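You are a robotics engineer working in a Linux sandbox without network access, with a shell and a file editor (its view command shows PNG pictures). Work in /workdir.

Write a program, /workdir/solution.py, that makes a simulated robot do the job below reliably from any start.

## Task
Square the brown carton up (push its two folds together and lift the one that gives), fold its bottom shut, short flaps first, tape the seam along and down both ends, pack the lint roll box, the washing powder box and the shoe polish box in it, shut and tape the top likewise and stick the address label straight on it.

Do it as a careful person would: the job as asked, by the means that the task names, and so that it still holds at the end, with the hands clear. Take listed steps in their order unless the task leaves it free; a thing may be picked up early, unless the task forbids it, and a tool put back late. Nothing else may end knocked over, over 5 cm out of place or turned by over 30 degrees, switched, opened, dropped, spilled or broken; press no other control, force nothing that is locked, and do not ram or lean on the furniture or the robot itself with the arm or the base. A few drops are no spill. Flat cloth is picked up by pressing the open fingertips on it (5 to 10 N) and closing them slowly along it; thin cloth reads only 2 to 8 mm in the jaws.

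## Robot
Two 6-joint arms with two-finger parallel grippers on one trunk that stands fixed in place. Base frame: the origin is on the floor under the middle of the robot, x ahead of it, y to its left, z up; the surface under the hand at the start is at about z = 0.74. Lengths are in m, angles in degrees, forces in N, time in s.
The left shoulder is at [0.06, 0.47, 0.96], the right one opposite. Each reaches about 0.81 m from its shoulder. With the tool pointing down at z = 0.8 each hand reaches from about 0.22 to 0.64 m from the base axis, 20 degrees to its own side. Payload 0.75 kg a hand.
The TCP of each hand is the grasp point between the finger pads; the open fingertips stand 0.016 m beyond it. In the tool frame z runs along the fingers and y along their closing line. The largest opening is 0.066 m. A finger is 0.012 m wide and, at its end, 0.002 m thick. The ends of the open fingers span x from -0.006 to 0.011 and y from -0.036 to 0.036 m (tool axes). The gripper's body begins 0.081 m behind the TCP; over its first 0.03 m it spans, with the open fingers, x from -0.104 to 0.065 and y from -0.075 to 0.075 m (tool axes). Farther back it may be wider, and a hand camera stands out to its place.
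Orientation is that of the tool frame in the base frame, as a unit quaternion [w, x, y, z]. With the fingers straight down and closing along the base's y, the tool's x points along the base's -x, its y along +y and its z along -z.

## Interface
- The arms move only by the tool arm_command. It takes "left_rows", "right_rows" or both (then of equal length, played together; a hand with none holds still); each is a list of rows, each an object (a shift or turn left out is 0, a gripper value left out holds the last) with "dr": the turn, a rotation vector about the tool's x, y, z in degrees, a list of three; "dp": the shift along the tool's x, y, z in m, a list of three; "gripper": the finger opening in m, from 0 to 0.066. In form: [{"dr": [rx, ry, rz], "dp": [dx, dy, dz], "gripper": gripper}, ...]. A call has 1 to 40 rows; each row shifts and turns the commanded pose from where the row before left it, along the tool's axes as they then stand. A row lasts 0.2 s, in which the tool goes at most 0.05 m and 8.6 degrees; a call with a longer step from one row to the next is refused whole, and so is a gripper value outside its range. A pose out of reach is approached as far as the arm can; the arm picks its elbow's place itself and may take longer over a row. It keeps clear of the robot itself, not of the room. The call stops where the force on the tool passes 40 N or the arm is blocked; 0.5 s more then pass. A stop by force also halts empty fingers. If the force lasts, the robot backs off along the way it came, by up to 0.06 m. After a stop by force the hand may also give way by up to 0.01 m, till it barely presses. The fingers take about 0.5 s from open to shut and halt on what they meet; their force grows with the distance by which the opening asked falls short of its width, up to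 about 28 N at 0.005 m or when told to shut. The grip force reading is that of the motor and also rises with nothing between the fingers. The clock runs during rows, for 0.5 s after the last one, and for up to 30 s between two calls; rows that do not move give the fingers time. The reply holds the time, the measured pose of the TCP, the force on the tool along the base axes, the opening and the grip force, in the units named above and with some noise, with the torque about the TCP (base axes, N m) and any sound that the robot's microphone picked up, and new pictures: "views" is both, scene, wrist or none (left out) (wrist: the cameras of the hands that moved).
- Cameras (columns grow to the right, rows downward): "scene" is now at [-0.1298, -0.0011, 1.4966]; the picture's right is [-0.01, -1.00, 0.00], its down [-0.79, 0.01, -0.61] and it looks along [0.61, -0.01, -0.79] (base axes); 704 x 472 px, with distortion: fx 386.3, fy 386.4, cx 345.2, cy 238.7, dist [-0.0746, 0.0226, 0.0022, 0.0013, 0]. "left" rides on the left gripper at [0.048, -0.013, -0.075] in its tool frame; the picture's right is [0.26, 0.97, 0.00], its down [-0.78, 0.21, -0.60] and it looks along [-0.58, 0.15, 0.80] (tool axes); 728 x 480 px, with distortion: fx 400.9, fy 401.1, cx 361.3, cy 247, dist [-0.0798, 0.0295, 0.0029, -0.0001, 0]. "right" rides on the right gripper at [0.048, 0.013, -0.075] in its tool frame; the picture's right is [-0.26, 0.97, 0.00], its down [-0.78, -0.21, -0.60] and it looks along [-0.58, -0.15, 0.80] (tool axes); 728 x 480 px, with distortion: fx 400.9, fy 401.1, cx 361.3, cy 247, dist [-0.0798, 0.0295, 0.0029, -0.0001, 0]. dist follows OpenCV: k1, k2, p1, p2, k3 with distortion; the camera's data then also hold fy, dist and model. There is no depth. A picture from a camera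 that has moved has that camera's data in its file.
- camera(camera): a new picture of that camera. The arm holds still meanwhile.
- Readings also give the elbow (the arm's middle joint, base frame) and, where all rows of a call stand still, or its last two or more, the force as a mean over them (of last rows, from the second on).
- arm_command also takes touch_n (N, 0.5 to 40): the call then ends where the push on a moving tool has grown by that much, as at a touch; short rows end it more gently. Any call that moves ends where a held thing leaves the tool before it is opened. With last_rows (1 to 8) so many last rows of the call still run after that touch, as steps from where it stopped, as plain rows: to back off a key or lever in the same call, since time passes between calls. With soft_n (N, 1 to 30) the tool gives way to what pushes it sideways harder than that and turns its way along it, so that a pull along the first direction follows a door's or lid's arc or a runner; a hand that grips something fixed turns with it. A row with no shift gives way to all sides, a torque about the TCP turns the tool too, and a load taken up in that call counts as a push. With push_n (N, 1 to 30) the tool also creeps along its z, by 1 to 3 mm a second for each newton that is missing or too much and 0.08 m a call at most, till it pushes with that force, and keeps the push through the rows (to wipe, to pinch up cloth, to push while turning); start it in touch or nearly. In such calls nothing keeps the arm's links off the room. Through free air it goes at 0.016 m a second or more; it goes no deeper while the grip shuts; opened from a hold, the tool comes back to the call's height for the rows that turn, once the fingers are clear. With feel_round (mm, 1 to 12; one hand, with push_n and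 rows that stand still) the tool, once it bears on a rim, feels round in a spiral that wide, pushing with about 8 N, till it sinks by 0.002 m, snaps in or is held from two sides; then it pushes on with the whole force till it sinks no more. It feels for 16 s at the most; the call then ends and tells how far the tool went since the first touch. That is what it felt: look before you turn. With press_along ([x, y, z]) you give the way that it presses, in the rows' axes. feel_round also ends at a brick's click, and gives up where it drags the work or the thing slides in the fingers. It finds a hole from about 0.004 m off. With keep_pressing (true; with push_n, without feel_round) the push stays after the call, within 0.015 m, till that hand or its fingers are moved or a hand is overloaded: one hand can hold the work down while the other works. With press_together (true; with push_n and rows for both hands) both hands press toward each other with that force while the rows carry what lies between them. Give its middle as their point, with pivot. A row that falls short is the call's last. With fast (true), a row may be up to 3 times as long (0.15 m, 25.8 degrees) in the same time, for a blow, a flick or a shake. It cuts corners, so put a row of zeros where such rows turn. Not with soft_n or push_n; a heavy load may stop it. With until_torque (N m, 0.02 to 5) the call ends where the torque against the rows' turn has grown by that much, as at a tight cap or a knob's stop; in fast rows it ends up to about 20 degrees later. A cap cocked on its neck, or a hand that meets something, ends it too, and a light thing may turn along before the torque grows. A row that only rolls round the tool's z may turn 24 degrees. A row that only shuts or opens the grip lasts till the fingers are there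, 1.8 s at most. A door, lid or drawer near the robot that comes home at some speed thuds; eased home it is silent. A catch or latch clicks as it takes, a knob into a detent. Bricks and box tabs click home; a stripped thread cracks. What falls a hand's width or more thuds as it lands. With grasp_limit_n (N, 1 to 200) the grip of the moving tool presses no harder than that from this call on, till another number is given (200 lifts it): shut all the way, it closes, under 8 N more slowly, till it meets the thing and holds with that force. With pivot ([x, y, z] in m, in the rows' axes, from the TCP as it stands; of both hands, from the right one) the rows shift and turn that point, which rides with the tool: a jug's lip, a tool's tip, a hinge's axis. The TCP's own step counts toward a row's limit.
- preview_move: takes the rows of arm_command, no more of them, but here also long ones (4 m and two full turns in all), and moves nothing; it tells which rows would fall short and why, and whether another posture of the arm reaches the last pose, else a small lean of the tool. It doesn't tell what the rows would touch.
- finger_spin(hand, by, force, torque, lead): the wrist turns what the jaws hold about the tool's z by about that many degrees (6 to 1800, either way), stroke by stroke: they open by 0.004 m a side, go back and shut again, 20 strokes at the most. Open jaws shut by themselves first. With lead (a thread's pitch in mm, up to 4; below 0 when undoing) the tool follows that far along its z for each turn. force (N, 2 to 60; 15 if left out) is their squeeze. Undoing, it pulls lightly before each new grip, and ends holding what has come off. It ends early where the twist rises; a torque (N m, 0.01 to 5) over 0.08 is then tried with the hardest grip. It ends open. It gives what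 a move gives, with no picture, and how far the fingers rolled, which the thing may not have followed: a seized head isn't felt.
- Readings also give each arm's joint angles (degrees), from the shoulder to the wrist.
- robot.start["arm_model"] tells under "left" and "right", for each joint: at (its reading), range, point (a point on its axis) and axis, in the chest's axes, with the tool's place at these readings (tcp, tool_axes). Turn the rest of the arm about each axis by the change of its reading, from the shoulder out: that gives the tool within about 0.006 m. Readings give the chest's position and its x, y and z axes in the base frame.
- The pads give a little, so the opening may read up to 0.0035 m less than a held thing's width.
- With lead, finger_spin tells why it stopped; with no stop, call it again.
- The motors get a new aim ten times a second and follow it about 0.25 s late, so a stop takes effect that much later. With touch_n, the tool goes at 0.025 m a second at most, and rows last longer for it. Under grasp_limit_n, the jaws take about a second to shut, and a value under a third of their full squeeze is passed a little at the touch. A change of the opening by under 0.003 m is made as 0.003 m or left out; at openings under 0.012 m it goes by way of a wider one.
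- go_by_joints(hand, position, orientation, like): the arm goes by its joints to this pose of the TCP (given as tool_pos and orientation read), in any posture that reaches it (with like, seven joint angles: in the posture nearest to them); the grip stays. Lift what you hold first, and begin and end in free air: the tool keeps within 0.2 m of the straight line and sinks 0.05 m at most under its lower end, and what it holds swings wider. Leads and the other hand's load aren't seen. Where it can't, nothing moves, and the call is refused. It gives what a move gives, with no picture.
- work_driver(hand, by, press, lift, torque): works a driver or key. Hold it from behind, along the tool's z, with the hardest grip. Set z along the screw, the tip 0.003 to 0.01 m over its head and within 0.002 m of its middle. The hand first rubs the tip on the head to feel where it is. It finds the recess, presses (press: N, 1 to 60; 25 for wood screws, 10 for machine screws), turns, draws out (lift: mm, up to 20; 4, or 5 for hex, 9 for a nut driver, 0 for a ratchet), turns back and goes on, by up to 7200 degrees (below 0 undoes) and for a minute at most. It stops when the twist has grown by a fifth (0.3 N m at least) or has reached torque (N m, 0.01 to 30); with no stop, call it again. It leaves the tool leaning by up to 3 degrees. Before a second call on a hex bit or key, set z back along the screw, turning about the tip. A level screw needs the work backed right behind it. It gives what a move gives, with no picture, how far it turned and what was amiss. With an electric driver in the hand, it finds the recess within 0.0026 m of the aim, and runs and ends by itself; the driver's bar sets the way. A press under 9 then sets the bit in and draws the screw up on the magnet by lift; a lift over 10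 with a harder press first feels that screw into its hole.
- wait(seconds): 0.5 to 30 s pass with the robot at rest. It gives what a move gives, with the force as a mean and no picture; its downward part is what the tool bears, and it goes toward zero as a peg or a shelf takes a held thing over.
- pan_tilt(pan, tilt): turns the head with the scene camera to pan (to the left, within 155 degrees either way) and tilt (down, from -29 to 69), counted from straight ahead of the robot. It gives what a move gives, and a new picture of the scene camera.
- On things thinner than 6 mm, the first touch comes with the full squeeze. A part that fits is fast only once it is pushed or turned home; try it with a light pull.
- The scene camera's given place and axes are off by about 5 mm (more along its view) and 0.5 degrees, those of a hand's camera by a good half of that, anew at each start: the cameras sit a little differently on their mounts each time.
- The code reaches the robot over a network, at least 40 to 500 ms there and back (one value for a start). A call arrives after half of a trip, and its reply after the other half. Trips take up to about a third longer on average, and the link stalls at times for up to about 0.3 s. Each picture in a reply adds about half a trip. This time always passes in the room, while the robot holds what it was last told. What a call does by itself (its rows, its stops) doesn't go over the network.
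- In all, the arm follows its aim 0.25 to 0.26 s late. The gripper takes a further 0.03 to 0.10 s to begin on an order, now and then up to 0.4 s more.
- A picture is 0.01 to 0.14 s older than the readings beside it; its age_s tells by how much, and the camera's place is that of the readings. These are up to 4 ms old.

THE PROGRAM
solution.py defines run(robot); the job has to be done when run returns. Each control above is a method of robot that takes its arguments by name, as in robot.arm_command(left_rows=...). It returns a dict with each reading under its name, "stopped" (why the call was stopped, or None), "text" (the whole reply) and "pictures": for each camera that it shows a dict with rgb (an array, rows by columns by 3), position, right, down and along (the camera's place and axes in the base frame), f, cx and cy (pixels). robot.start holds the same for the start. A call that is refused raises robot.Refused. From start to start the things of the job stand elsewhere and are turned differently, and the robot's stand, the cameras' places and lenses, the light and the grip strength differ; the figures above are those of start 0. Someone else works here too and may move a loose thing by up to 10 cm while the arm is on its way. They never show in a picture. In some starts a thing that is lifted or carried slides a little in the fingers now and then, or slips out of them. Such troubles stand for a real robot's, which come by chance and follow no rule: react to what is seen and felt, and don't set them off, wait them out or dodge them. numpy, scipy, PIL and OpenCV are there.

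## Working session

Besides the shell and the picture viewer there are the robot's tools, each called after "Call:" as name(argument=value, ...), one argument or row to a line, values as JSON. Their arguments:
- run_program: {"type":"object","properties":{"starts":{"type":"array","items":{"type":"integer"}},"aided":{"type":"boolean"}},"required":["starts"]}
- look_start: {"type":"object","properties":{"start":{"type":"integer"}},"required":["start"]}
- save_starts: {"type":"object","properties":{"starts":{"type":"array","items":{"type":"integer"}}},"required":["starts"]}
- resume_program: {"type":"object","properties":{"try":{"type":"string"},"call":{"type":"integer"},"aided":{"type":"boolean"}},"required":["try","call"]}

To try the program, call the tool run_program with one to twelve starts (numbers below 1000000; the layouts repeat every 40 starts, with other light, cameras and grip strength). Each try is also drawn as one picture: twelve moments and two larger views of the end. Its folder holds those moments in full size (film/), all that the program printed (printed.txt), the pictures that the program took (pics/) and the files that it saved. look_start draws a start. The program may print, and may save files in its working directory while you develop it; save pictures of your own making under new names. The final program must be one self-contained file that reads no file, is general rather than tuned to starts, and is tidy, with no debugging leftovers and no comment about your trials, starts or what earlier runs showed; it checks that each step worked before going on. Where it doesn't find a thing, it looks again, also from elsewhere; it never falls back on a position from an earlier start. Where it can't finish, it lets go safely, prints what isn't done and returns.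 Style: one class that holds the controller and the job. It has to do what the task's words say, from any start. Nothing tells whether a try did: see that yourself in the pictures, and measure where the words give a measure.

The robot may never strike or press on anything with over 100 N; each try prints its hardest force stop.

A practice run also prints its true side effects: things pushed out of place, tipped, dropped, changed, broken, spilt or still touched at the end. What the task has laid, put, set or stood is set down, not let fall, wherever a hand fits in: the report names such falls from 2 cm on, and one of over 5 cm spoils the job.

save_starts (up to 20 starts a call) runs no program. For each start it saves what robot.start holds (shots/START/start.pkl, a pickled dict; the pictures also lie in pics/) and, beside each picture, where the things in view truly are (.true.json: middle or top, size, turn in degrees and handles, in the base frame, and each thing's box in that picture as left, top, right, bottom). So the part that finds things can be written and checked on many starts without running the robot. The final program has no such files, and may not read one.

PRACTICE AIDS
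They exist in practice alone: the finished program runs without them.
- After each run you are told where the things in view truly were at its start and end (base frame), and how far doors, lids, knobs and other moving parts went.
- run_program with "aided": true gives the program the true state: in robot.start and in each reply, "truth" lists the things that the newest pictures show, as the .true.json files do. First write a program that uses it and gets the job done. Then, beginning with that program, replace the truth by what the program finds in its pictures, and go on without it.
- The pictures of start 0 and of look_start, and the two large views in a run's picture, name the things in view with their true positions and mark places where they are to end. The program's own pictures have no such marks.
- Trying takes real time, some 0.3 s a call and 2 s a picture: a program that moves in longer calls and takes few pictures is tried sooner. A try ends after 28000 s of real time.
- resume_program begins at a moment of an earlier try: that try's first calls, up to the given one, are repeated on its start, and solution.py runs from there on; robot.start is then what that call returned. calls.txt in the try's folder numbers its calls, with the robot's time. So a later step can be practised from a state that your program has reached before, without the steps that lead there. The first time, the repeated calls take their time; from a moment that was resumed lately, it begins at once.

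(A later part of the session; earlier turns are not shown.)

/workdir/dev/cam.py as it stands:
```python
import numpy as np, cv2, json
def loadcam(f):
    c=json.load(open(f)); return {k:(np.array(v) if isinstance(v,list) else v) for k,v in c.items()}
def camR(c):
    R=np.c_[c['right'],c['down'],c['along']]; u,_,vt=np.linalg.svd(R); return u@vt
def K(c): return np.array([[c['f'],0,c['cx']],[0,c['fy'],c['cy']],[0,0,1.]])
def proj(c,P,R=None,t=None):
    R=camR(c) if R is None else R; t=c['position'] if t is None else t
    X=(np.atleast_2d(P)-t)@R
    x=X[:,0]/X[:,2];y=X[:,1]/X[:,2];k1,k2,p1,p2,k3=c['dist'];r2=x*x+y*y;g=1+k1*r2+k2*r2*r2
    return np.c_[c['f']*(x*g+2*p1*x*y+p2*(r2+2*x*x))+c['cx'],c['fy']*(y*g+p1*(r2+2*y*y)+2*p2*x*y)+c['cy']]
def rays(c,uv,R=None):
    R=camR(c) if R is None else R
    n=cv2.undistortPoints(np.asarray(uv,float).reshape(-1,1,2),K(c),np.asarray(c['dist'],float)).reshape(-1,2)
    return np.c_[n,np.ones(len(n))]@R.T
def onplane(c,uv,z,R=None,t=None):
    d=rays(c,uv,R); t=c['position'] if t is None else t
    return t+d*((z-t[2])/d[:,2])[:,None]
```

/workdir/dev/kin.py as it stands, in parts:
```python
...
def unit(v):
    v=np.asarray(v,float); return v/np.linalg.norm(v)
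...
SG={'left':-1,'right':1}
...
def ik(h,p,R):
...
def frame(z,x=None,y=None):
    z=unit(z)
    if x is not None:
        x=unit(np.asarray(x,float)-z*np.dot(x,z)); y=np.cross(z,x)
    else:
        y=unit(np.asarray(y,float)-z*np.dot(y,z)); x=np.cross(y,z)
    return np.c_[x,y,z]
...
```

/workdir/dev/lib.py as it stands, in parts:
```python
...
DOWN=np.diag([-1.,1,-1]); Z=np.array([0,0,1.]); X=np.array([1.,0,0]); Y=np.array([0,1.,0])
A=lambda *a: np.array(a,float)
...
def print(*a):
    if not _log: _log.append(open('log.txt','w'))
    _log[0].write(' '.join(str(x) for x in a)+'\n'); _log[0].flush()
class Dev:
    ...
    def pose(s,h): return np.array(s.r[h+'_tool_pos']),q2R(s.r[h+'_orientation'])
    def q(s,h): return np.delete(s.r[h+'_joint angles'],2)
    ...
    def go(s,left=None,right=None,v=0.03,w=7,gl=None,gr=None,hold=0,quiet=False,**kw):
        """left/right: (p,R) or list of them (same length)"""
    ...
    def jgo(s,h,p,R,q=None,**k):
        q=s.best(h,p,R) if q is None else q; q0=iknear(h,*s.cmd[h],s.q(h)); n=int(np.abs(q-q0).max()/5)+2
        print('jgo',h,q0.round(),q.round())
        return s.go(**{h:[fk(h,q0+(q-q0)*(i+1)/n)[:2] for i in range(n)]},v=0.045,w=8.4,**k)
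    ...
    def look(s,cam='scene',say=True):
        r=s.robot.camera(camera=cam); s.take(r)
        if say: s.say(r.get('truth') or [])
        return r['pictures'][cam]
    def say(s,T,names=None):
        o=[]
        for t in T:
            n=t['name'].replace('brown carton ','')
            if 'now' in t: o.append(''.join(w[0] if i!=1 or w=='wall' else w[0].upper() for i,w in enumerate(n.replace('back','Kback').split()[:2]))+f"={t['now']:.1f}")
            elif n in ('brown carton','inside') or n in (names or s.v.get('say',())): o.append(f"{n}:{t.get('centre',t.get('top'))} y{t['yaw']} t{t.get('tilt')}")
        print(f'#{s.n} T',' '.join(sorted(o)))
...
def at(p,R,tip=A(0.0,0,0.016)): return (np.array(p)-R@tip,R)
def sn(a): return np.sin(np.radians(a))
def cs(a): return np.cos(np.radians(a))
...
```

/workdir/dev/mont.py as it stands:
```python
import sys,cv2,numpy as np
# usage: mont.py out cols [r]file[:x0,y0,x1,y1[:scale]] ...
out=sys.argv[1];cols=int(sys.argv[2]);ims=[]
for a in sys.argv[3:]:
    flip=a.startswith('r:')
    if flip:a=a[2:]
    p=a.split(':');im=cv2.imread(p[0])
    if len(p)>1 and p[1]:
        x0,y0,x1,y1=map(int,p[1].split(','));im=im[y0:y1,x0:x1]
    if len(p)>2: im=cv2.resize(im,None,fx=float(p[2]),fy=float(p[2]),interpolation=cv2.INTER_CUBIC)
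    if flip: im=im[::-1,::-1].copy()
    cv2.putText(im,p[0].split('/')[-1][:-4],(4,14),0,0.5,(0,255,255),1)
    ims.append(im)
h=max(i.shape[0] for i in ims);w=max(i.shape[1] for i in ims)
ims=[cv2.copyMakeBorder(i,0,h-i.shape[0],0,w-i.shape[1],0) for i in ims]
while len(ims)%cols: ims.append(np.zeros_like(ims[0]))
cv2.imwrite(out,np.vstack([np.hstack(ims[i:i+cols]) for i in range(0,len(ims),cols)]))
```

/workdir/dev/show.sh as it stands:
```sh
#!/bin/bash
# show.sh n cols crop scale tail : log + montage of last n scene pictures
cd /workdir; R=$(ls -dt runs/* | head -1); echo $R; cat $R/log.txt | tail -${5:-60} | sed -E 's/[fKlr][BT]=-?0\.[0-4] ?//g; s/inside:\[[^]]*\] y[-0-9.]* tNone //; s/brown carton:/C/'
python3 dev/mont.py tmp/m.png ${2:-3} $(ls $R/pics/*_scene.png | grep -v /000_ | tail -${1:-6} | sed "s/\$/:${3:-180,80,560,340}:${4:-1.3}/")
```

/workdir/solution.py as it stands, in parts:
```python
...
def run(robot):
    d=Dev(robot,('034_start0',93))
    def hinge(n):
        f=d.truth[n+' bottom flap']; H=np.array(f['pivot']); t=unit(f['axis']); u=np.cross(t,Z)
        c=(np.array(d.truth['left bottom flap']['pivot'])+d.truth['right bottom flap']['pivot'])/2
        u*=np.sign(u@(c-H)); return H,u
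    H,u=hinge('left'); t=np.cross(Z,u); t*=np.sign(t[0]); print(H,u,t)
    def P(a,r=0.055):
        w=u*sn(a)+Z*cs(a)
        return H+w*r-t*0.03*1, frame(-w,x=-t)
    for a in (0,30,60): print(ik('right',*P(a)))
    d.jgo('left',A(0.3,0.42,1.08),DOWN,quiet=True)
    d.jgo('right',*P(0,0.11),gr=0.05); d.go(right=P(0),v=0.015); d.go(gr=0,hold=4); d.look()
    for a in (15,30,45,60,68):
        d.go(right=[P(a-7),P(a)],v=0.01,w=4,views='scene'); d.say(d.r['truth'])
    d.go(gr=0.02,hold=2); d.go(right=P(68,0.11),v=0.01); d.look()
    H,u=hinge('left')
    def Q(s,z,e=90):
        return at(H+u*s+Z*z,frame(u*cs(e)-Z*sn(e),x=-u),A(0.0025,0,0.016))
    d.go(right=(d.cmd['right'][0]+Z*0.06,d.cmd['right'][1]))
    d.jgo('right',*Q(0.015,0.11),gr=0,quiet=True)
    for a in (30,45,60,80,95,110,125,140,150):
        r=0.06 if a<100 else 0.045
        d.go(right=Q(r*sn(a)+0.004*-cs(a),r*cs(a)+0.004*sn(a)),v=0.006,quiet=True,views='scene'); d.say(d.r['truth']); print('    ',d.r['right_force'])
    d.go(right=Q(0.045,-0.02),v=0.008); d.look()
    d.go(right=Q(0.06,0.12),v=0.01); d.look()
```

Call:
resume_program(
  try="034_start0",
  call=93,
  aided=true,
)

```text
start 0: the program crashed; ended at 113 s after 1 calls; force stops 0; side effects: none; picture: runs/041_start0/film.png
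truly, at the start (base frame, m): brown carton middle [0.405, 0.005, 0.742], turned -90.0 degrees; lint roll box middle [0.595, 0.079, 0.763], turned 138.0 degrees; brown carton inside top [0.36, 0.005, 0.818], turned -90.0 degrees; washing powder box middle [0.629, -0.098, 0.76], turned 10.0 degrees; shoe polish box middle [0.6, -0.205, 0.758], turned -177.0 degrees; address label middle [0.55, 0.22, 0.815], turned -90.0 degrees; brown carton back bottom flap middle [0.316, -0.145, 0.751], turned to 0.0 degrees (shut 90.0, open 0.0); brown carton back wall middle [0.405, -0.145, 0.751], turned to 178.0 degrees (shut 90.0, open 0.0); brown carton left bottom flap middle [0.32, 0.04, 0.748], turned to 0.0 degrees (shut 90.0, open 0.0); brown carton front bottom flap middle [0.316, 0.005, 0.742], turned to 0.0 degrees (shut 90.0, open 0.0); brown carton back top flap middle [0.494, -0.145, 0.751], turned to 0.0 degrees (shut 90.0, open 0.0); brown carton left wall middle [0.405, 0.04, 0.748], turned to 2.0 degrees (shut 90.0, open 0.0); brown carton left top flap middle [0.49, 0.04, 0.748], turned to 0.0 degrees (shut 90.0, open 0.0); brown carton front top flap middle [0.494, 0.005, 0.742], turned to 0.0 degrees (shut 90.0, open 0.0); label feeder middle [0.576, 0.22, 0.777], turned -90.0 degrees; red tape gun middle [0.444, -0.403, 0.769], turned 5.0 degrees
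truly, at the end (base frame, m): brown carton middle [0.252, -0.012, 0.866], turned -104.0 degrees; lint roll box middle [0.595, 0.079, 0.763], turned 138.0 degrees; brown carton inside top [0.327, -0.03, 0.911], turned -104.0 degrees; washing powder box middle [0.629, -0.098, 0.76], turned 10.0 degrees; shoe polish box middle [0.6, -0.205, 0.758], turned -177.0 degrees; address label middle [0.55, 0.22, 0.815], turned -90.0 degrees; brown carton back bottom flap middle [0.405, -0.071, 0.954], turned to -15.6 degrees (shut 90.0, open 0.0); brown carton right bottom flap middle [0.296, -0.149, 0.951], turned to -0.0 degrees (shut 90.0, open 0.0); brown carton front bottom flap middle [0.253, -0.012, 0.955], turned to 0.3 degrees (shut 90.0, open 0.0); brown carton left bottom flap middle [0.351, 0.068, 0.951], turned to 0.0 degrees (shut 90.0, open 0.0); brown carton back wall middle [0.395, -0.069, 0.866], turned to 98.3 degrees (shut 90.0, open 0.0); brown carton right wall middle [0.297, -0.149, 0.866], turned to 81.7 degrees (shut 90.0, open 0.0); brown carton left wall middle [0.351, 0.068, 0.866], turned to 81.7 degrees (shut 90.0, open 0.0); brown carton back top flap middle [0.395, -0.069, 0.778], turned to 0.4 degrees (shut 90.0, open 0.0); brown carton right top flap middle [0.296, -0.149, 0.782], turned to 0.0 degrees (shut 90.0, open 0.0); brown carton front top flap middle [0.253, -0.012, 0.778], turned to 1.0 degrees (shut 90.0, open 0.0)
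truly, parts that move: brown carton back bottom flap turns from 90 (shut) to 0 (open) degrees: 0 at the start, -15.6 to 0 on the way, -15.6 at the end; brown carton back wall turns from 90 (shut) to 0 (open) degrees: 178 at the start, 98.3 to 178 on the way, 98.3 at the end; brown carton left bottom flap turns from 90 (shut) to 0 (open) degrees: 0 at the start, 0 to 0 on the way, 0 at the end; brown carton front bottom flap turns from 90 (shut) to 0 (open) degrees: 0 at the start, 0 to 0.3 on the way, 0.3 at the end; brown carton back top flap turns from 90 (shut) to 0 (open) degrees: 0 at the start, 0 to 0.4 on the way, 0.4 at the end; brown carton left wall turns from 90 (shut) to 0 (open) degrees: 2 at the start, 2 to 81.7 on the way, 81.7 at the end; brown carton left top flap turns from 90 (shut) to 0 (open) degrees: 0 at the start, 0 to 0 on the way, 0 at the end; brown carton front top flap turns from 90 (shut) to 0 (open) degrees: 0 at the start, 0 to 1 on the way, 1 at the end
Traceback (most recent call last):
  File "solution.py", line 15, in run
    d.jgo('right',*P(0,0.11),gr=0.05); d.go(right=P(0),v=0.015); d.go(gr=0,hold=4); d.look()
    ~~~~~^^^^^^^^^^^^^^^^^^^^^^^^^^^^
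  File "/workdir/dev/lib.py", line 101, in jgo
    q=s.best(h,p,R) if q is None else q; q0=iknear(h,*s.cmd[h],s.q(h)); n=int(np.abs(q-q0).max()/5)+2
      ~~~~~~^^^^^^^
  File "/workdir/dev/lib.py", line 99, in best
    return max(ik(h,p,R),key=lambda q:-abs(q[3])-abs(q[5])*.5-1000*(margin(q)<0))
ValueError: max() iterable argument is empty
```

```bash
cd /workdir; dev/show.sh 12 4 150,100,560,472 0.9 70
```

```text
runs/041_start0
[0.351 0.068 0.913] [-0.3782 -0.9257  0.    ] [ 0.9257 -0.3782  0.    ]
[]
[array([63.5057, 26.9634, 75.8475,  2.9034, 47.2947, 84.331 ]), array([  63.5057,   26.9634,   75.8475, -177.0966,  -47.2947,  -95.669 ])]
[array([ 62.4833,  18.6314, 109.3713, 149.7485,   9.1219, -62.7163]), array([ 62.4833,  18.6314, 109.3713, -30.2515,  -9.1219, 117.2837])]
jgo left [  4. -13. 106.   0.  87.   4.] [ 12. -22. 108.  -0.  94.  12.]
```

View /workdir/tmp/m.png

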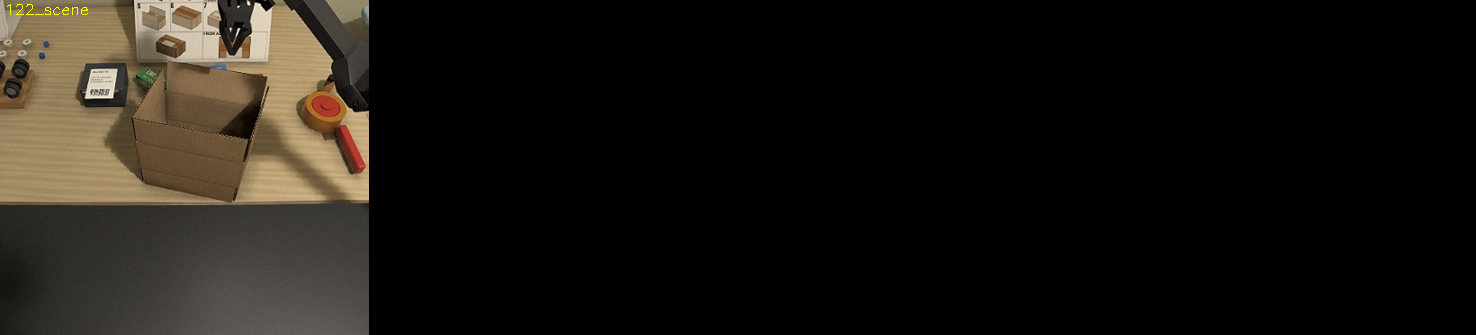

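```bash
cd /workdir; python3 - <<'E'
s=open('solution.py').read()
s=s.replace("""    d.jgo('right',*P(0,0.11),gr=0.05); d.go(right=P(0),v=0.015); d.go(gr=0,hold=4); d.look()
    for a in (15,30,45,60,68):
        d.go(right=[P(a-7),P(a)],v=0.01,w=4,views='scene'); d.say(d.r['truth'])""",
"""    p0=P(0)[0]; R0=P(32)[1]
    d.jgo('right',p0-R0[:,2]*0.06,R0,gr=0.05); d.go(right=(p0,R0),v=0.015); d.look()
    d.go(right=P(32),gr=0.02,v=0.006); d.look(); d.go(gr=0,hold=4); d.look()
    for a in (45,60,68):
        d.go(right=[P(a-7),P(a)],v=0.01,w=4,views='scene'); d.say(d.r['truth'])""")
s=s.replace("""    d.jgo('right',*Q(0.015,0.11),gr=0,quiet=True)""","""    d.jgo('right',A(0.3,-0.42,1.08),DOWN,quiet=True)
    d.jgo('left',*Q(0.015,0.11,75),gl=0,quiet=True)""")
s=s.replace("d.go(right=Q(r*sn(a)+0.004*-cs(a),r*cs(a)+0.004*sn(a))","d.go(left=Q(r*sn(a)+0.004*-cs(a),r*cs(a)+0.004*sn(a),np.interp(a,(60,110),(75,88)))").replace("print('    ',d.r['right_force'])","print('    ',d.r['left_force'])").replace("d.go(right=Q(0.045","d.go(left=Q(0.045").replace("d.go(right=Q(0.06,0.12)","d.go(left=Q(0.05,0.10,75)")
open('solution.py','w').write(s)
E
```

```text
(no output)
```

Call:
resume_program(
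  try="034_start0",
  call=93,
  aided=true,
)

```text
start 0: the program ran to its end; ended at 167 s after 30 calls; force stops 0; side effects: none; picture: runs/042_start0/film.png
truly, at the start (base frame, m): brown carton middle [0.405, 0.005, 0.742], turned -90.0 degrees; lint roll box middle [0.595, 0.079, 0.763], turned 138.0 degrees; brown carton inside top [0.36, 0.005, 0.818], turned -90.0 degrees; washing powder box middle [0.629, -0.098, 0.76], turned 10.0 degrees; shoe polish box middle [0.6, -0.205, 0.758], turned -177.0 degrees; address label middle [0.55, 0.22, 0.815], turned -90.0 degrees; brown carton back bottom flap middle [0.316, -0.145, 0.751], turned to 0.0 degrees (shut 90.0, open 0.0); brown carton back wall middle [0.405, -0.145, 0.751], turned to 178.0 degrees (shut 90.0, open 0.0); brown carton left bottom flap middle [0.32, 0.04, 0.748], turned to 0.0 degrees (shut 90.0, open 0.0); brown carton front bottom flap middle [0.316, 0.005, 0.742], turned to 0.0 degrees (shut 90.0, open 0.0); brown carton back top flap middle [0.494, -0.145, 0.751], turned to 0.0 degrees (shut 90.0, open 0.0); brown carton left wall middle [0.405, 0.04, 0.748], turned to 2.0 degrees (shut 90.0, open 0.0); brown carton left top flap middle [0.49, 0.04, 0.748], turned to 0.0 degrees (shut 90.0, open 0.0); brown carton front top flap middle [0.494, 0.005, 0.742], turned to 0.0 degrees (shut 90.0, open 0.0); label feeder middle [0.576, 0.22, 0.777], turned -90.0 degrees; red tape gun middle [0.444, -0.403, 0.769], turned 5.0 degrees
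truly, at the end (base frame, m): brown carton middle [0.243, 0.005, 0.866], turned -111.0 degrees; lint roll box middle [0.595, 0.079, 0.763], turned 138.0 degrees; brown carton inside top [0.315, -0.023, 0.911], turned -111.0 degrees; washing powder box middle [0.629, -0.098, 0.76], turned 10.0 degrees; shoe polish box middle [0.6, -0.205, 0.758], turned -177.0 degrees; address label middle [0.55, 0.22, 0.815], turned -90.0 degrees; brown carton front bottom flap middle [0.242, 0.005, 0.955], turned to -1.3 degrees (shut 90.0, open 0.0); brown carton back bottom flap middle [0.392, -0.063, 0.954], turned to -15.9 degrees (shut 90.0, open 0.0); brown carton right bottom flap middle [0.272, -0.132, 0.951], turned to -1.3 degrees (shut 90.0, open 0.0); brown carton left bottom flap middle [0.346, 0.061, 0.947], turned to 27.2 degrees (shut 90.0, open 0.0); brown carton back wall middle [0.382, -0.06, 0.866], turned to 93.9 degrees (shut 90.0, open 0.0); brown carton right wall middle [0.272, -0.132, 0.866], turned to 86.1 degrees (shut 90.0, open 0.0); brown carton left wall middle [0.353, 0.077, 0.866], turned to 86.1 degrees (shut 90.0, open 0.0); brown carton front top flap middle [0.244, 0.005, 0.778], turned to 1.4 degrees (shut 90.0, open 0.0); brown carton back top flap middle [0.382, -0.059, 0.778], turned to 0.7 degrees (shut 90.0, open 0.0); brown carton right top flap middle [0.272, -0.131, 0.782], turned to 0.4 degrees (shut 90.0, open 0.0)
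truly, parts that move: brown carton back bottom flap turns from 90 (shut) to 0 (open) degrees: 0 at the start, -19.9 to 0 on the way, -15.9 at the end; brown carton back wall turns from 90 (shut) to 0 (open) degrees: 178 at the start, 93.6 to 178 on the way, 93.9 at the end; brown carton left bottom flap turns from 90 (shut) to 0 (open) degrees: 0 at the start, 0 to 59.2 on the way, 27.2 at the end; brown carton front bottom flap turns from 90 (shut) to 0 (open) degrees: 0 at the start, -9.2 to 0.3 on the way, -1.3 at the end; brown carton back top flap turns from 90 (shut) to 0 (open) degrees: 0 at the start, 0 to 0.7 on the way, 0.7 at the end; brown carton left wall turns from 90 (shut) to 0 (open) degrees: 2 at the start, 2 to 86.4 on the way, 86.1 at the end; brown carton left top flap turns from 90 (shut) to 0 (open) degrees: 0 at the start, 0 to 0.5 on the way, 0.5 at the end; brown carton front top flap turns from 90 (shut) to 0 (open) degrees: 0 at the start, 0 to 1.7 on the way, 1.4 at the end
```

```bash
cd /workdir; dev/show.sh 16 4 200,100,560,360 1.0 70
```

```text
runs/042_start0
[0.351 0.068 0.913] [-0.3782 -0.9257  0.    ] [ 0.9257 -0.3782  0.    ]
[]
[array([63.5057, 26.9634, 75.8475,  2.9034, 47.2947, 84.331 ]), array([  63.5057,   26.9634,   75.8475, -177.0966,  -47.2947,  -95.669 ])]
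[array([ 62.4833,  18.6314, 109.3713, 149.7485,   9.1219, -62.7163]), array([ 62.4833,  18.6314, 109.3713, -30.2515,  -9.1219, 117.2837])]
jgo left [  4. -13. 106.   0.  87.   4.] [ 12. -22. 108.  -0.  94.  12.]
jgo right [ 51.  44.  15.   2. 123. -35.] [63. 23. 72.  3. 53. 85.]
#95 r [0.3124 0.0504 1.0053] lag [-1.2 -0.5 13.6] [ 1.4 -0.4 -0.1] F [4.6, 8.7, 0.0] w 0.0506 q [63 24 71  2 54 85]
#96 r [0.3229 0.0757 0.9657] lag [0.3 3.6 2.3] [0.8 0.1 0. ] F [-2.5, -6.4, -1.3] w 0.0506 q [64 31 68  2 49 85]
#97 T KB=-15.6 Kw=98.3 C[0.252, -0.012, 0.866] y-104.0 t90 fT=1.0 lT=0.5 lw=81.7 rw=81.7
#98 r [0.3103 0.0524 0.9488] lag [ 1.9 -0.  10.8] [ 1.3 -0.2 -0.4] F [2.7, 7.4, 0.9] w 0.019 q [64 27 79  3 44 84]
#99 T KB=-15.6 Kw=101.2 C[0.24, -0.036, 0.866] y-104.0 t90 fT=0.9 lB=7.5 lT=0.5 lw=78.8 rw=78.8
#100 r [0.311  0.0522 0.9487] lag [ 1.2  0.2 10.9] [ 1.1 -0.3 -0.3] F [4.7, 7.7, 1.5] w 0.003 q [64 27 79  3 44 84]
#101 T KB=-15.6 Kw=100.0 C[0.244, -0.023, 0.868] y-105.0 t89 fB=-1.7 fT=0.9 lB=23.4 lT=0.5 lw=80.0 rw=80.0
#102 r [0.3065 0.0438 0.9431] lag [ 2.  -0.5  8.8] [ 1.   0.2 -0.5] F [3.6, 6.9, 0.8] w 0.003 q [63 21 95 10 20 77]
#102 T KB=-15.6 Kw=100.1 C[0.244, -0.023, 0.867] y-106.0 t90 fB=-4.8 fT=1.0 lB=37.2 lT=0.5 lw=79.9 rw=79.9
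#103 r [0.3049 0.0355 0.937 ] lag [ 0.3 -0.2  3.5] [ 0.7  0.4 -0.3] F [2.1, 2.2, 1.5] w 0.003 q [ 63  19 109 149   9 -63]
#103 T KB=-15.6 Kw=94.6 C[0.244, -0.012, 0.872] y-111.0 t88 fB=-7.1 fT=1.7 lB=52.5 lT=0.5 lw=85.4 rw=85.4
#104 r [0.3022 0.034  0.939 ] lag [ 1.7 -1.9 -5.4] [ 0.2  1.3 -0.6] F [-0.6, 0.7, 5.6] w 0.003 q [ 62  20 114 167  23 -81]
#104 T KB=-19.6 Kw=93.6 C[0.245, -0.008, 0.876] y-114.0 t88 fB=-9.2 fT=1.4 lB=59.2 lT=0.5 lw=86.4 rw=86.4
#105 r [0.3025 0.0336 0.9371] lag [ 1.4 -1.5 -3.5] [-0.3  0.8 -0.3] F [-0.3, 1.9, 3.7] w 0.0205 q [ 62  20 114 167  23 -81]
#106 r [ 0.282  -0.0134  0.9454] lag [ 2.7 -1.7  8.8] [ 0.8 -0.3 -0.4] F [1.9, 3.1, -3.0] w 0.0198 q [ 62  12 125 166  25 -80]
#107 T KB=-18.2 KT=0.7 Kw=94.1 C[0.219, -0.065, 0.872] y-111.0 t88 fB=-4.0 fT=1.3 lB=43.0 lT=0.5 lw=85.9 rw=85.9
#108 r [ 0.282  -0.0155  1.0001] lag [ 2.7  0.4 14.1] [ 1.3 -0.6 -0.3] F [0.5, 1.4, -4.3] w 0.0182 q [ 62   4 122 153  14 -67]
jgo right [ 61.   3. 121. 153.  13. -66.] [ 12. -22. 108.   0.  94.  12.]
jgo left [ 12. -22. 108.   0.  94.  12.] [ 57.  38.  34.  13.  99. -56.]
#111 T KB=-15.9 KT=0.7 Kw=93.9 C[0.242, 0.003, 0.866] y-111.0 t90 fB=-1.4 fT=1.4 lB=27.2 lT=0.5 lw=86.1 rB=-1.3 rw=86.1
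     [6.7, -11.0, 1.4]
#112 T KB=-15.9 KT=0.7 Kw=93.9 C[0.242, 0.003, 0.866] y-111.0 t90 fB=-1.4 fT=1.4 lB=27.2 lT=0.5 lw=86.1 rB=-1.3 rw=86.1
     [-4.4, 7.5, -2.0]
#113 T KB=-15.9 KT=0.7 Kw=93.9 C[0.242, 0.003, 0.866] y-111.0 t90 fB=-1.4 fT=1.4 lB=27.2 lw=86.1 rB=-1.3 rw=86.1
     [-5.2, 9.1, -1.2]
#114 T KB=-15.9 KT=0.7 Kw=93.9 C[0.242, 0.003, 0.866] y-111.0 t90 fB=-1.4 fT=1.4 lB=27.2 lw=86.1 rB=-1.3 rw=86.1
     [-5.0, 9.6, -2.4]
#115 T KB=-15.9 KT=0.7 Kw=93.9 C[0.242, 0.003, 0.866] y-111.0 t90 fB=-1.4 fT=1.4 lB=27.2 lw=86.1 rB=-1.3 rw=86.1
     [-4.6, 10.8, -2.8]
#116 T KB=-15.9 KT=0.7 Kw=93.9 C[0.242, 0.003, 0.866] y-111.0 t90 fB=-1.4 fT=1.4 lB=27.2 lw=86.1 rB=-1.3 rw=86.1
     [0.5, -3.3, 1.1]
#117 T KB=-15.9 KT=0.7 Kw=93.9 C[0.242, 0.003, 0.866] y-111.0 t90 fB=-1.3 fT=1.4 lB=27.2 lw=86.1 rB=-1.3 rw=86.1
     [4.3, -12.8, 6.3]
#118 T KB=-15.9 KT=0.7 Kw=93.9 C[0.24, 0.005, 0.866] y-111.0 t89 fB=-1.3 fT=1.4 lB=27.2 lw=86.1 rB=-1.3 rw=86.1
     [1.8, -12.2, 12.6]
#119 T KB=-15.9 KT=0.7 Kw=93.9 C[0.239, 0.006, 0.866] y-111.0 t88 fB=-1.3 fT=1.4 lB=27.2 lw=86.1 rB=-1.3 rw=86.1
     [0.8, -13.0, 14.9]
#120 l [ 0.3016 -0.0403  0.9225] lag [ 3.9 -0.5  5.5] [ 0.1 -0.8  0.2] F [-6.5, 10.6, -1.5] w 0.0 q [ 64  49  39   1  92 -51]
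#121 T KB=-15.9 KT=0.7 Kw=93.9 C[0.243, 0.005, 0.866] y-111.0 t90 fB=-1.3 fT=1.4 lB=27.2 lw=86.1 rB=-1.3 rw=86.1
#122 l [ 0.303  -0.0428  1.0431] lag [2.2 1.3 5. ] [-0.4 -0.5  0.2] F [-3.1, 6.2, -1.8] w 0.0 q [ 60  49  17  13 106 -51]
#123 T KB=-15.9 KT=0.7 Kw=93.9 C[0.243, 0.005, 0.866] y-111.0 t90 fB=-1.3 fT=1.4 lB=27.2 lw=86.1 rB=-1.3 rw=86.1
```

View /workdir/tmp/m.png

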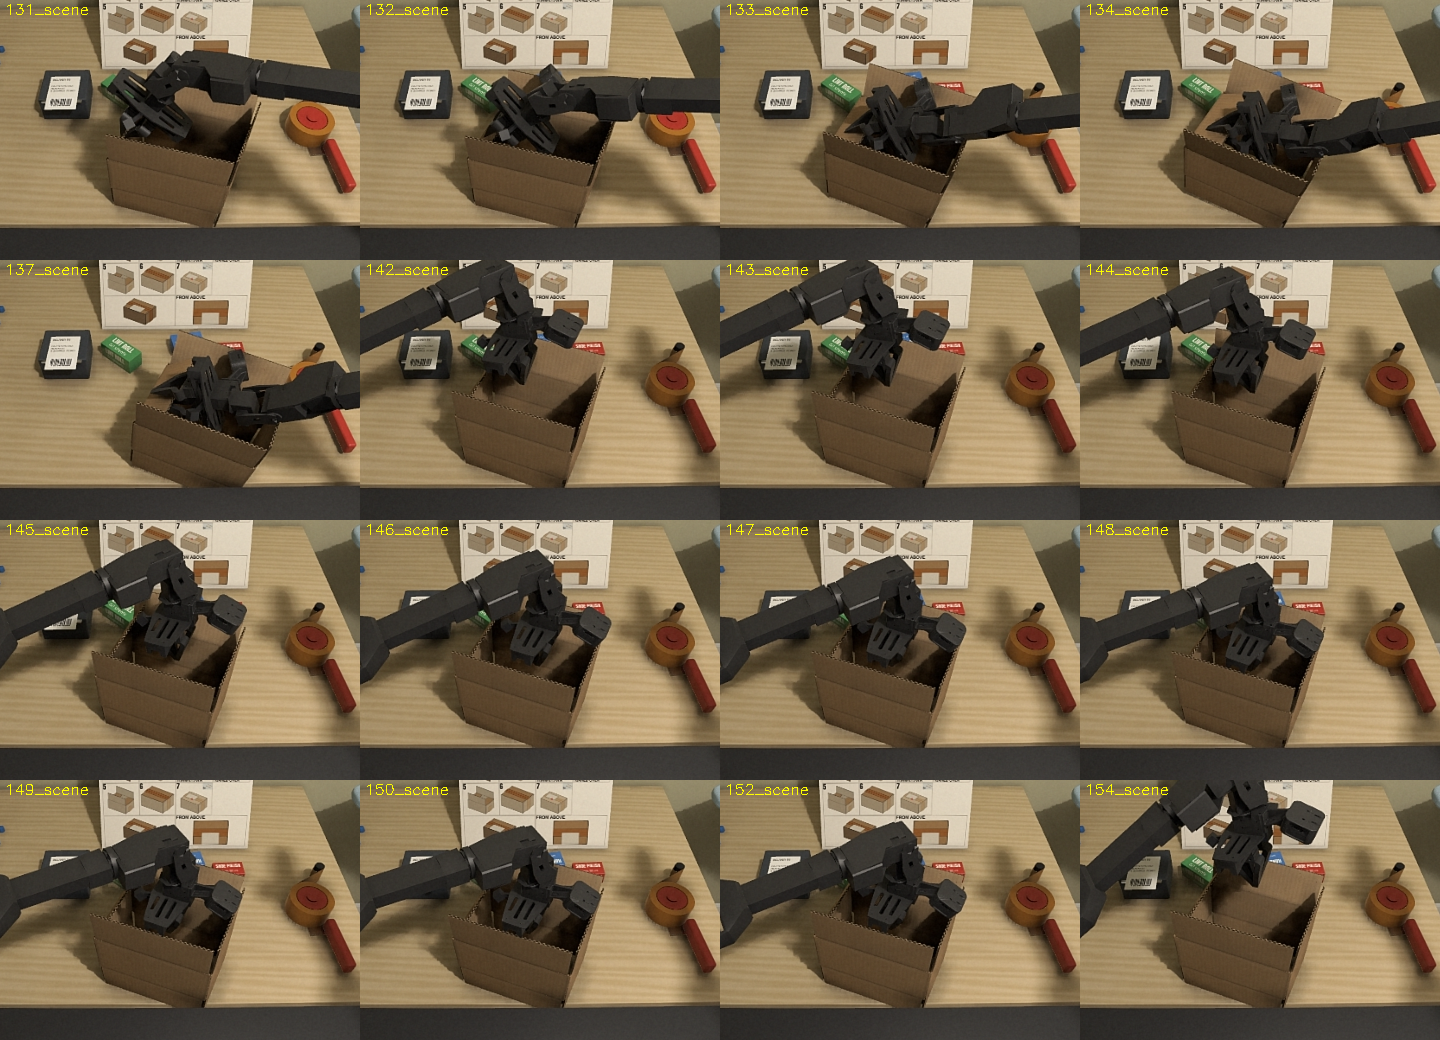

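```bash
cd /workdir; cat > solution.py <<'E'
import sys; sys.path.insert(0,'/workdir/dev')
from lib import *
def run(robot):
    d=Dev(robot,('034_start0',93))
    def hinge(n):
        f=d.truth[n+' bottom flap']; H=np.array(f['pivot']); t=unit(f['axis']); u=np.cross(t,Z)
        c=(np.array(d.truth['left bottom flap']['pivot'])+d.truth['right bottom flap']['pivot'])/2
        u*=np.sign(u@(c-H)); return H,u
    d.jgo('right',A(0.3,-0.45,1.08),DOWN,quiet=True)
    for h in ('left','right'):
        H,u=hinge(h)
        def Q(s,z,e):
            return at(H+u*s+Z*z,frame(u*cs(e)-Z*sn(e),x=-u*sn(e)-Z*cs(e)),A(0.008,0,0.016))
        print(ik(h,*Q(0.04,0.11,-8)))
        def step(*a,**k):
            d.go(**{h:Q(*a)},v=0.004,quiet=True,views='scene',**k); d.say(d.r['truth']); print('    ',a,d.r[h+'_force'],(d.cmd[h][0]-d.pose(h)[0]).round(4))
        d.jgo(h,*Q(0.045,0.125,-8),q=min(ik(h,*Q(0.045,0.125,-8)),key=lambda q:abs(q[3])+abs(q[5])),**{'g'+h[0]:0})
        for a in [(0.045,0.095,-8),(0.045,0.085,-8),(0.047,0.078,-8),(0.052,0.07,-8),(0.058,0.06,-5),(0.064,0.045,0),(0.06,0.025,20),(0.055,0.005,50),(0.05,-0.015,70),(0.035,-0.03,80),(0.025,-0.035,85)]: step(*a)
        step(0.05,-0.02,80); step(0.06,0.12,60)
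        d.jgo(h,A(0.3,-SG[h]*0.45,1.08),DOWN,quiet=True); d.look()
E
```

```text
(no output)
```

Call:
resume_program(
  try="034_start0",
  call=93,
  aided=true,
)

```text
start 0: the program ran to its end; ended at 195 s after 33 calls; force stops 0; side effects: none; picture: runs/043_start0/film.png
truly, at the start (base frame, m): brown carton middle [0.405, 0.005, 0.742], turned -90.0 degrees; lint roll box middle [0.595, 0.079, 0.763], turned 138.0 degrees; brown carton inside top [0.36, 0.005, 0.818], turned -90.0 degrees; washing powder box middle [0.629, -0.098, 0.76], turned 10.0 degrees; shoe polish box middle [0.6, -0.205, 0.758], turned -177.0 degrees; address label middle [0.55, 0.22, 0.815], turned -90.0 degrees; brown carton back bottom flap middle [0.316, -0.145, 0.751], turned to 0.0 degrees (shut 90.0, open 0.0); brown carton back wall middle [0.405, -0.145, 0.751], turned to 178.0 degrees (shut 90.0, open 0.0); brown carton left bottom flap middle [0.32, 0.04, 0.748], turned to 0.0 degrees (shut 90.0, open 0.0); brown carton front bottom flap middle [0.316, 0.005, 0.742], turned to 0.0 degrees (shut 90.0, open 0.0); brown carton back top flap middle [0.494, -0.145, 0.751], turned to 0.0 degrees (shut 90.0, open 0.0); brown carton left wall middle [0.405, 0.04, 0.748], turned to 2.0 degrees (shut 90.0, open 0.0); brown carton left top flap middle [0.49, 0.04, 0.748], turned to 0.0 degrees (shut 90.0, open 0.0); brown carton front top flap middle [0.494, 0.005, 0.742], turned to 0.0 degrees (shut 90.0, open 0.0); label feeder middle [0.576, 0.22, 0.777], turned -90.0 degrees; red tape gun middle [0.444, -0.403, 0.769], turned 5.0 degrees
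truly, at the end (base frame, m): brown carton middle [0.209, -0.05, 0.862], turned -95.0 degrees; lint roll box middle [0.595, 0.079, 0.763], turned 138.0 degrees; brown carton inside top [0.284, -0.056, 0.909], turned -95.0 degrees; washing powder box middle [0.629, -0.098, 0.76], turned 10.0 degrees; shoe polish box middle [0.6, -0.205, 0.758], turned -177.0 degrees; address label middle [0.55, 0.22, 0.815], turned -90.0 degrees; brown carton back bottom flap middle [0.37, -0.065, 0.954], turned to -16.0 degrees (shut 90.0, open 0.0); brown carton right bottom flap middle [0.277, -0.142, 0.939], turned to 42.9 degrees (shut 90.0, open 0.0); brown carton back wall middle [0.362, -0.064, 0.867], turned to 90.6 degrees (shut 90.0, open 0.0); brown carton left bottom flap middle [0.29, 0.027, 0.938], turned to 46.0 degrees (shut 90.0, open 0.0); brown carton front bottom flap middle [0.206, -0.05, 0.951], turned to -1.5 degrees (shut 90.0, open 0.0)
truly, parts that move: brown carton back bottom flap turns from 90 (shut) to 0 (open) degrees: 0 at the start, -31.7 to 0 on the way, -16 at the end; brown carton back wall turns from 90 (shut) to 0 (open) degrees: 178 at the start, 90.6 to 178 on the way, 90.6 at the end; brown carton left bottom flap turns from 90 (shut) to 0 (open) degrees: 0 at the start, 0 to 94.8 on the way, 46 at the end; brown carton front bottom flap turns from 90 (shut) to 0 (open) degrees: 0 at the start, -2 to 0.3 on the way, -1.5 at the end; brown carton back top flap turns from 90 (shut) to 0 (open) degrees: 0 at the start, -3.8 to 2.4 on the way, -0.3 at the end; brown carton left wall turns from 90 (shut) to 0 (open) degrees: 2 at the start, 2 to 89.4 on the way, 89.4 at the end; brown carton left top flap turns from 90 (shut) to 0 (open) degrees: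 0 at the start, -0.1 to 0.5 on the way, -0.1 at the end; brown carton front top flap turns from 90 (shut) to 0 (open) degrees: 0 at the start, -0.2 to 1.9 on the way, -0.1 at the end
```

```bash
cd /workdir; dev/show.sh 28 7 200,100,560,360 0.6 70
```

```text
runs/043_start0
jgo right [ 51.  44.  15.   2. 123. -35.] [  5. -22. 109.   0.  94.   5.]
[array([  33.9219,   29.3284,  100.2824,  103.6346,   86.2196, -130.8836]), array([ 33.9219,  29.3284, 100.2824, -76.3654, -86.2196,  49.1164])]
jgo left [  4. -13. 106.   0.  87.   4.] [ 35.  28. 100. -76. -85.  51.]
#95 l [0.3392 0.0418 1.0385] lag [1.2 0.2 5.2] [-0.2 -0.9 -0.4] F [-5.5, 2.3, 0.8] w 0.0 q [ 35  28 100 -75 -85  51]
#96 T KB=-15.6 KT=0.5 Kw=98.3 C[0.252, -0.012, 0.866] y-104.0 t90 fT=1.0 lT=0.5 lw=81.7 rw=81.7
     (0.045, 0.095, -8) [-3.2, 2.6, 7.6] [ 0.0015  0.0015 -0.0042]
#97 T KB=-15.6 KT=0.5 Kw=98.3 C[0.253, -0.012, 0.866] y-104.0 t90 fT=0.9 lB=1.1 lT=0.5 lw=81.7 rw=81.7
     (0.045, 0.085, -8) [-3.3, 2.8, 16.9] [ 0.0014  0.002  -0.0147]
#98 T KB=-15.6 KT=0.9 Kw=98.3 C[0.253, -0.012, 0.866] y-104.0 t90 fT=0.6 lB=2.2 lT=0.5 lw=81.7 rw=81.7
     (0.047, 0.078, -8) [-4.4, 3.4, 21.5] [ 0.0004  0.0011 -0.0219]
#99 T KB=-15.6 KT=1.7 Kw=98.3 C[0.254, -0.012, 0.866] y-104.0 t90 lB=7.0 lT=0.5 lw=81.7 rw=81.7
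     (0.052, 0.07, -8) [-4.8, 2.7, 25.6] [-0.0004  0.0022 -0.03  ]
#100 T KB=-15.6 KT=1.3 Kw=94.3 C[0.253, 0.007, 0.879] y-108.0 t91 fB=-1.7 lB=53.3 lT=0.5 lw=85.7 rw=85.7
     (0.058, 0.06, -5) [1.8, -1.7, 6.7] [ 0.0003  0.0018 -0.0077]
#101 T KB=-15.6 KT=1.0 Kw=93.6 C[0.252, 0.009, 0.881] y-109.0 t91 fB=-1.5 lB=61.9 lT=0.5 lw=86.4 rw=86.4
     (0.064, 0.045, 0) [-2.5, 2.1, 16.1] [-0.0003  0.0005 -0.0119]
#102 T KB=-15.6 Kw=92.5 C[0.255, 0.026, 0.89] y-109.0 t91 fB=-1.5 fT=1.5 lB=89.4 lT=0.5 lw=87.5 rw=87.5
     (0.06, 0.025, 20) [1.2, 0.9, 1.5] [ 0.0021 -0.0008  0.0091]
#103 T KB=-15.6 Kw=92.6 C[0.253, 0.024, 0.888] y-109.0 t91 fB=-1.5 fT=1.9 lB=94.8 lT=0.5 lw=87.4 rw=87.4
     (0.055, 0.005, 50) [1.0, -0.5, -0.4] [0.0066 0.0003 0.0149]
#104 T KB=-15.6 KT=0.5 Kw=92.6 C[0.254, 0.025, 0.889] y-109.0 t91 fB=-1.5 fT=1.4 lB=79.7 lT=0.5 lw=87.4 rw=87.4
     (0.05, -0.015, 70) [-5.7, 5.3, 1.6] [0.0057 0.0014 0.0032]
#105 T KB=-15.6 KT=0.5 Kw=92.6 C[0.258, 0.033, 0.893] y-109.0 t91 fB=-1.5 fT=1.4 lB=89.2 lT=0.5 lw=87.4 rw=87.4
     (0.035, -0.03, 80) [-4.5, 5.0, 2.6] [0.0053 0.0006 0.0031]
#106 T KB=-15.6 KT=0.5 Kw=92.2 C[0.258, 0.037, 0.894] y-109.0 t91 fB=-1.5 fT=1.4 lB=90.2 lT=0.5 lw=87.8 rB=-2.5 rw=87.8
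     (0.025, -0.035, 85) [-2.2, 4.2, 2.9] [0.0065 0.0021 0.0006]
#107 T KB=-15.6 KT=0.6 Kw=92.2 C[0.253, 0.021, 0.886] y-109.0 t90 fB=-1.5 fT=1.3 lB=78.5 lT=0.5 lw=87.8 rB=-1.4 rw=87.8
     (0.05, -0.02, 80) [-2.5, 2.0, 1.8] [ 0.0054 -0.0002  0.0045]
#108 T KB=-15.6 KT=0.6 Kw=92.3 C[0.251, 0.019, 0.866] y-110.0 t90 fB=-1.5 fT=1.3 lB=45.9 lT=0.5 lw=87.7 rB=-1.4 rw=87.7
     (0.06, 0.12, 60) [0.9, -1.1, -3.3] [0.0025 0.0005 0.0224]
jgo left [  50.   24.   64. -153.  -79.  116.] [  5. -22. 109.  -0.  94.   5.]
#110 T KB=-15.6 C[0.251, 0.019, 0.866] y-110.0 t90 lB=45.9 rB=-1.4 rw=87.7
[array([  51.6057,    5.0066,  142.3916,  163.3261,   66.603 , -171.0186]), array([ 51.6057,   5.0066, 142.3916, -16.6739, -66.603 ,   8.9814])]
jgo right [  5. -22. 109.  -0.  94.   5.] [ 52.   3. 141. -17. -63.  10.]
#111 r [ 0.2942 -0.0892  1.0469] lag [-1.3  0.  -3.2] [-0.1  0.3  0. ] F [1.4, -0.4, 2.2] w 0.0 q [ 52   2 140 -17 -62  10]
#112 T KB=-15.6 KT=0.6 Kw=92.3 C[0.251, 0.019, 0.866] y-110.0 t90 fB=-1.5 fT=1.3 lB=45.9 lw=87.7 rB=-1.4 rw=87.7
     (0.045, 0.095, -8) [0.5, 0.3, 3.6] [-0.0011 -0.0008 -0.0037]
#113 T KB=-15.6 KT=0.6 Kw=92.3 C[0.25, 0.018, 0.867] y-110.0 t90 fB=-1.5 fT=1.3 lB=45.9 lw=87.7 rB=0.5 rw=87.7
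     (0.045, 0.085, -8) [-1.2, -2.3, 9.8] [ 0.0001 -0.0008 -0.0107]
#114 T KB=-15.6 KT=0.6 Kw=92.3 C[0.249, 0.017, 0.868] y-110.0 t90 fB=-1.5 fT=1.3 lB=45.9 lw=87.7 rB=4.9 rw=87.7
     (0.047, 0.078, -8) [-1.4, -2.8, 16.1] [ 0.001  -0.001  -0.0181]
#115 T KB=-15.6 KT=2.4 Kw=92.5 C[0.241, -0.001, 0.879] y-110.0 t88 fB=-1.5 lB=45.9 lT=0.5 lw=87.5 rB=37.5 rT=0.5
     (0.052, 0.07, -8) [-0.4, 0.8, 8.2] [ 0.0029 -0.0025 -0.014 ]
#116 T KB=-15.6 KT=2.3 Kw=93.3 C[0.232, -0.008, 0.879] y-106.0 t88 fB=-1.5 lB=45.9 lT=0.5 lw=86.7 rB=52.7
     (0.058, 0.06, -5) [-2.0, -2.1, 6.6] [ 0.0026 -0.0008 -0.0075]
#117 T KB=-15.6 KT=2.2 Kw=93.3 C[0.234, -0.003, 0.876] y-106.0 t88 fB=-1.5 lB=45.9 lT=0.5 lw=86.7 rB=60.3
     (0.064, 0.045, 0) [-0.7, -1.1, 8.2] [ 0.0007 -0.0018 -0.0091]
#118 T KB=-15.6 KT=1.8 Kw=93.7 C[0.215, -0.025, 0.88] y-99.0 t88 fB=-1.5 lB=45.9 lT=0.5 lw=86.3 rB=78.8
     (0.06, 0.025, 20) [1.5, 0.4, -0.3] [ 0.0012 -0.0006  0.003 ]
#119 T KB=-15.6 KT=1.1 Kw=93.8 C[0.212, -0.021, 0.874] y-97.0 t88 fB=-1.5 lB=45.9 lT=0.5 lw=86.2 rB=70.9
     (0.055, 0.005, 50) [-1.8, -2.8, 1.5] [ 0.0003  0.0007 -0.0009]
#120 T KB=-16.3 KT=1.0 Kw=93.0 C[0.209, -0.036, 0.862] y-98.0 t88 fB=-1.4 lB=46.0 lw=87.0 rB=63.4 rw=87.0
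     (0.05, -0.015, 70) [-2.4, -4.1, 0.7] [ 0.0014  0.0015 -0.0009]
#121 T KB=-16.5 KT=1.0 Kw=91.4 C[0.21, -0.04, 0.865] y-98.0 t90 fB=-1.4 lB=46.0 lw=88.6 rB=62.3
     (0.035, -0.03, 80) [-2.6, -4.0, 15.0] [-0.0042 -0.0048 -0.0156]
#122 T KB=-16.5 KT=1.0 Kw=91.0 C[0.211, -0.041, 0.866] y-98.0 t90 fB=-1.4 lB=46.0 lw=89.0 rB=61.8 rw=89.0
     (0.025, -0.035, 85) [-2.3, -2.1, 16.7] [0. 0. 0.]
#123 T KB=-31.7 KT=-3.8 Kw=95.3 C[0.205, -0.029, 0.864] y-98.0 t89 fB=-2.0 lB=46.0 lw=84.7 rB=66.0 rw=84.7
     (0.05, -0.02, 80) [-1.7, -6.9, 16.4] [-0.0074  0.0064  0.0011]
#124 T KB=-16.0 Kw=90.6 C[0.209, -0.05, 0.862] y-95.0 t88 fB=-1.5 lB=46.0 lw=89.4 rB=42.9
     (0.06, 0.12, 60) [0.7, 1.2, -1.6] [0.0028 0.0004 0.0328]
jgo right [  57.    4.   92. -174.  -55.  168.] [  5. -22. 109.   0.  94.   5.]
#126 T KB=-16.0 Kw=90.6 C[0.209, -0.05, 0.862] y-95.0 t88 fB=-1.5 lB=46.0 rB=42.9
```

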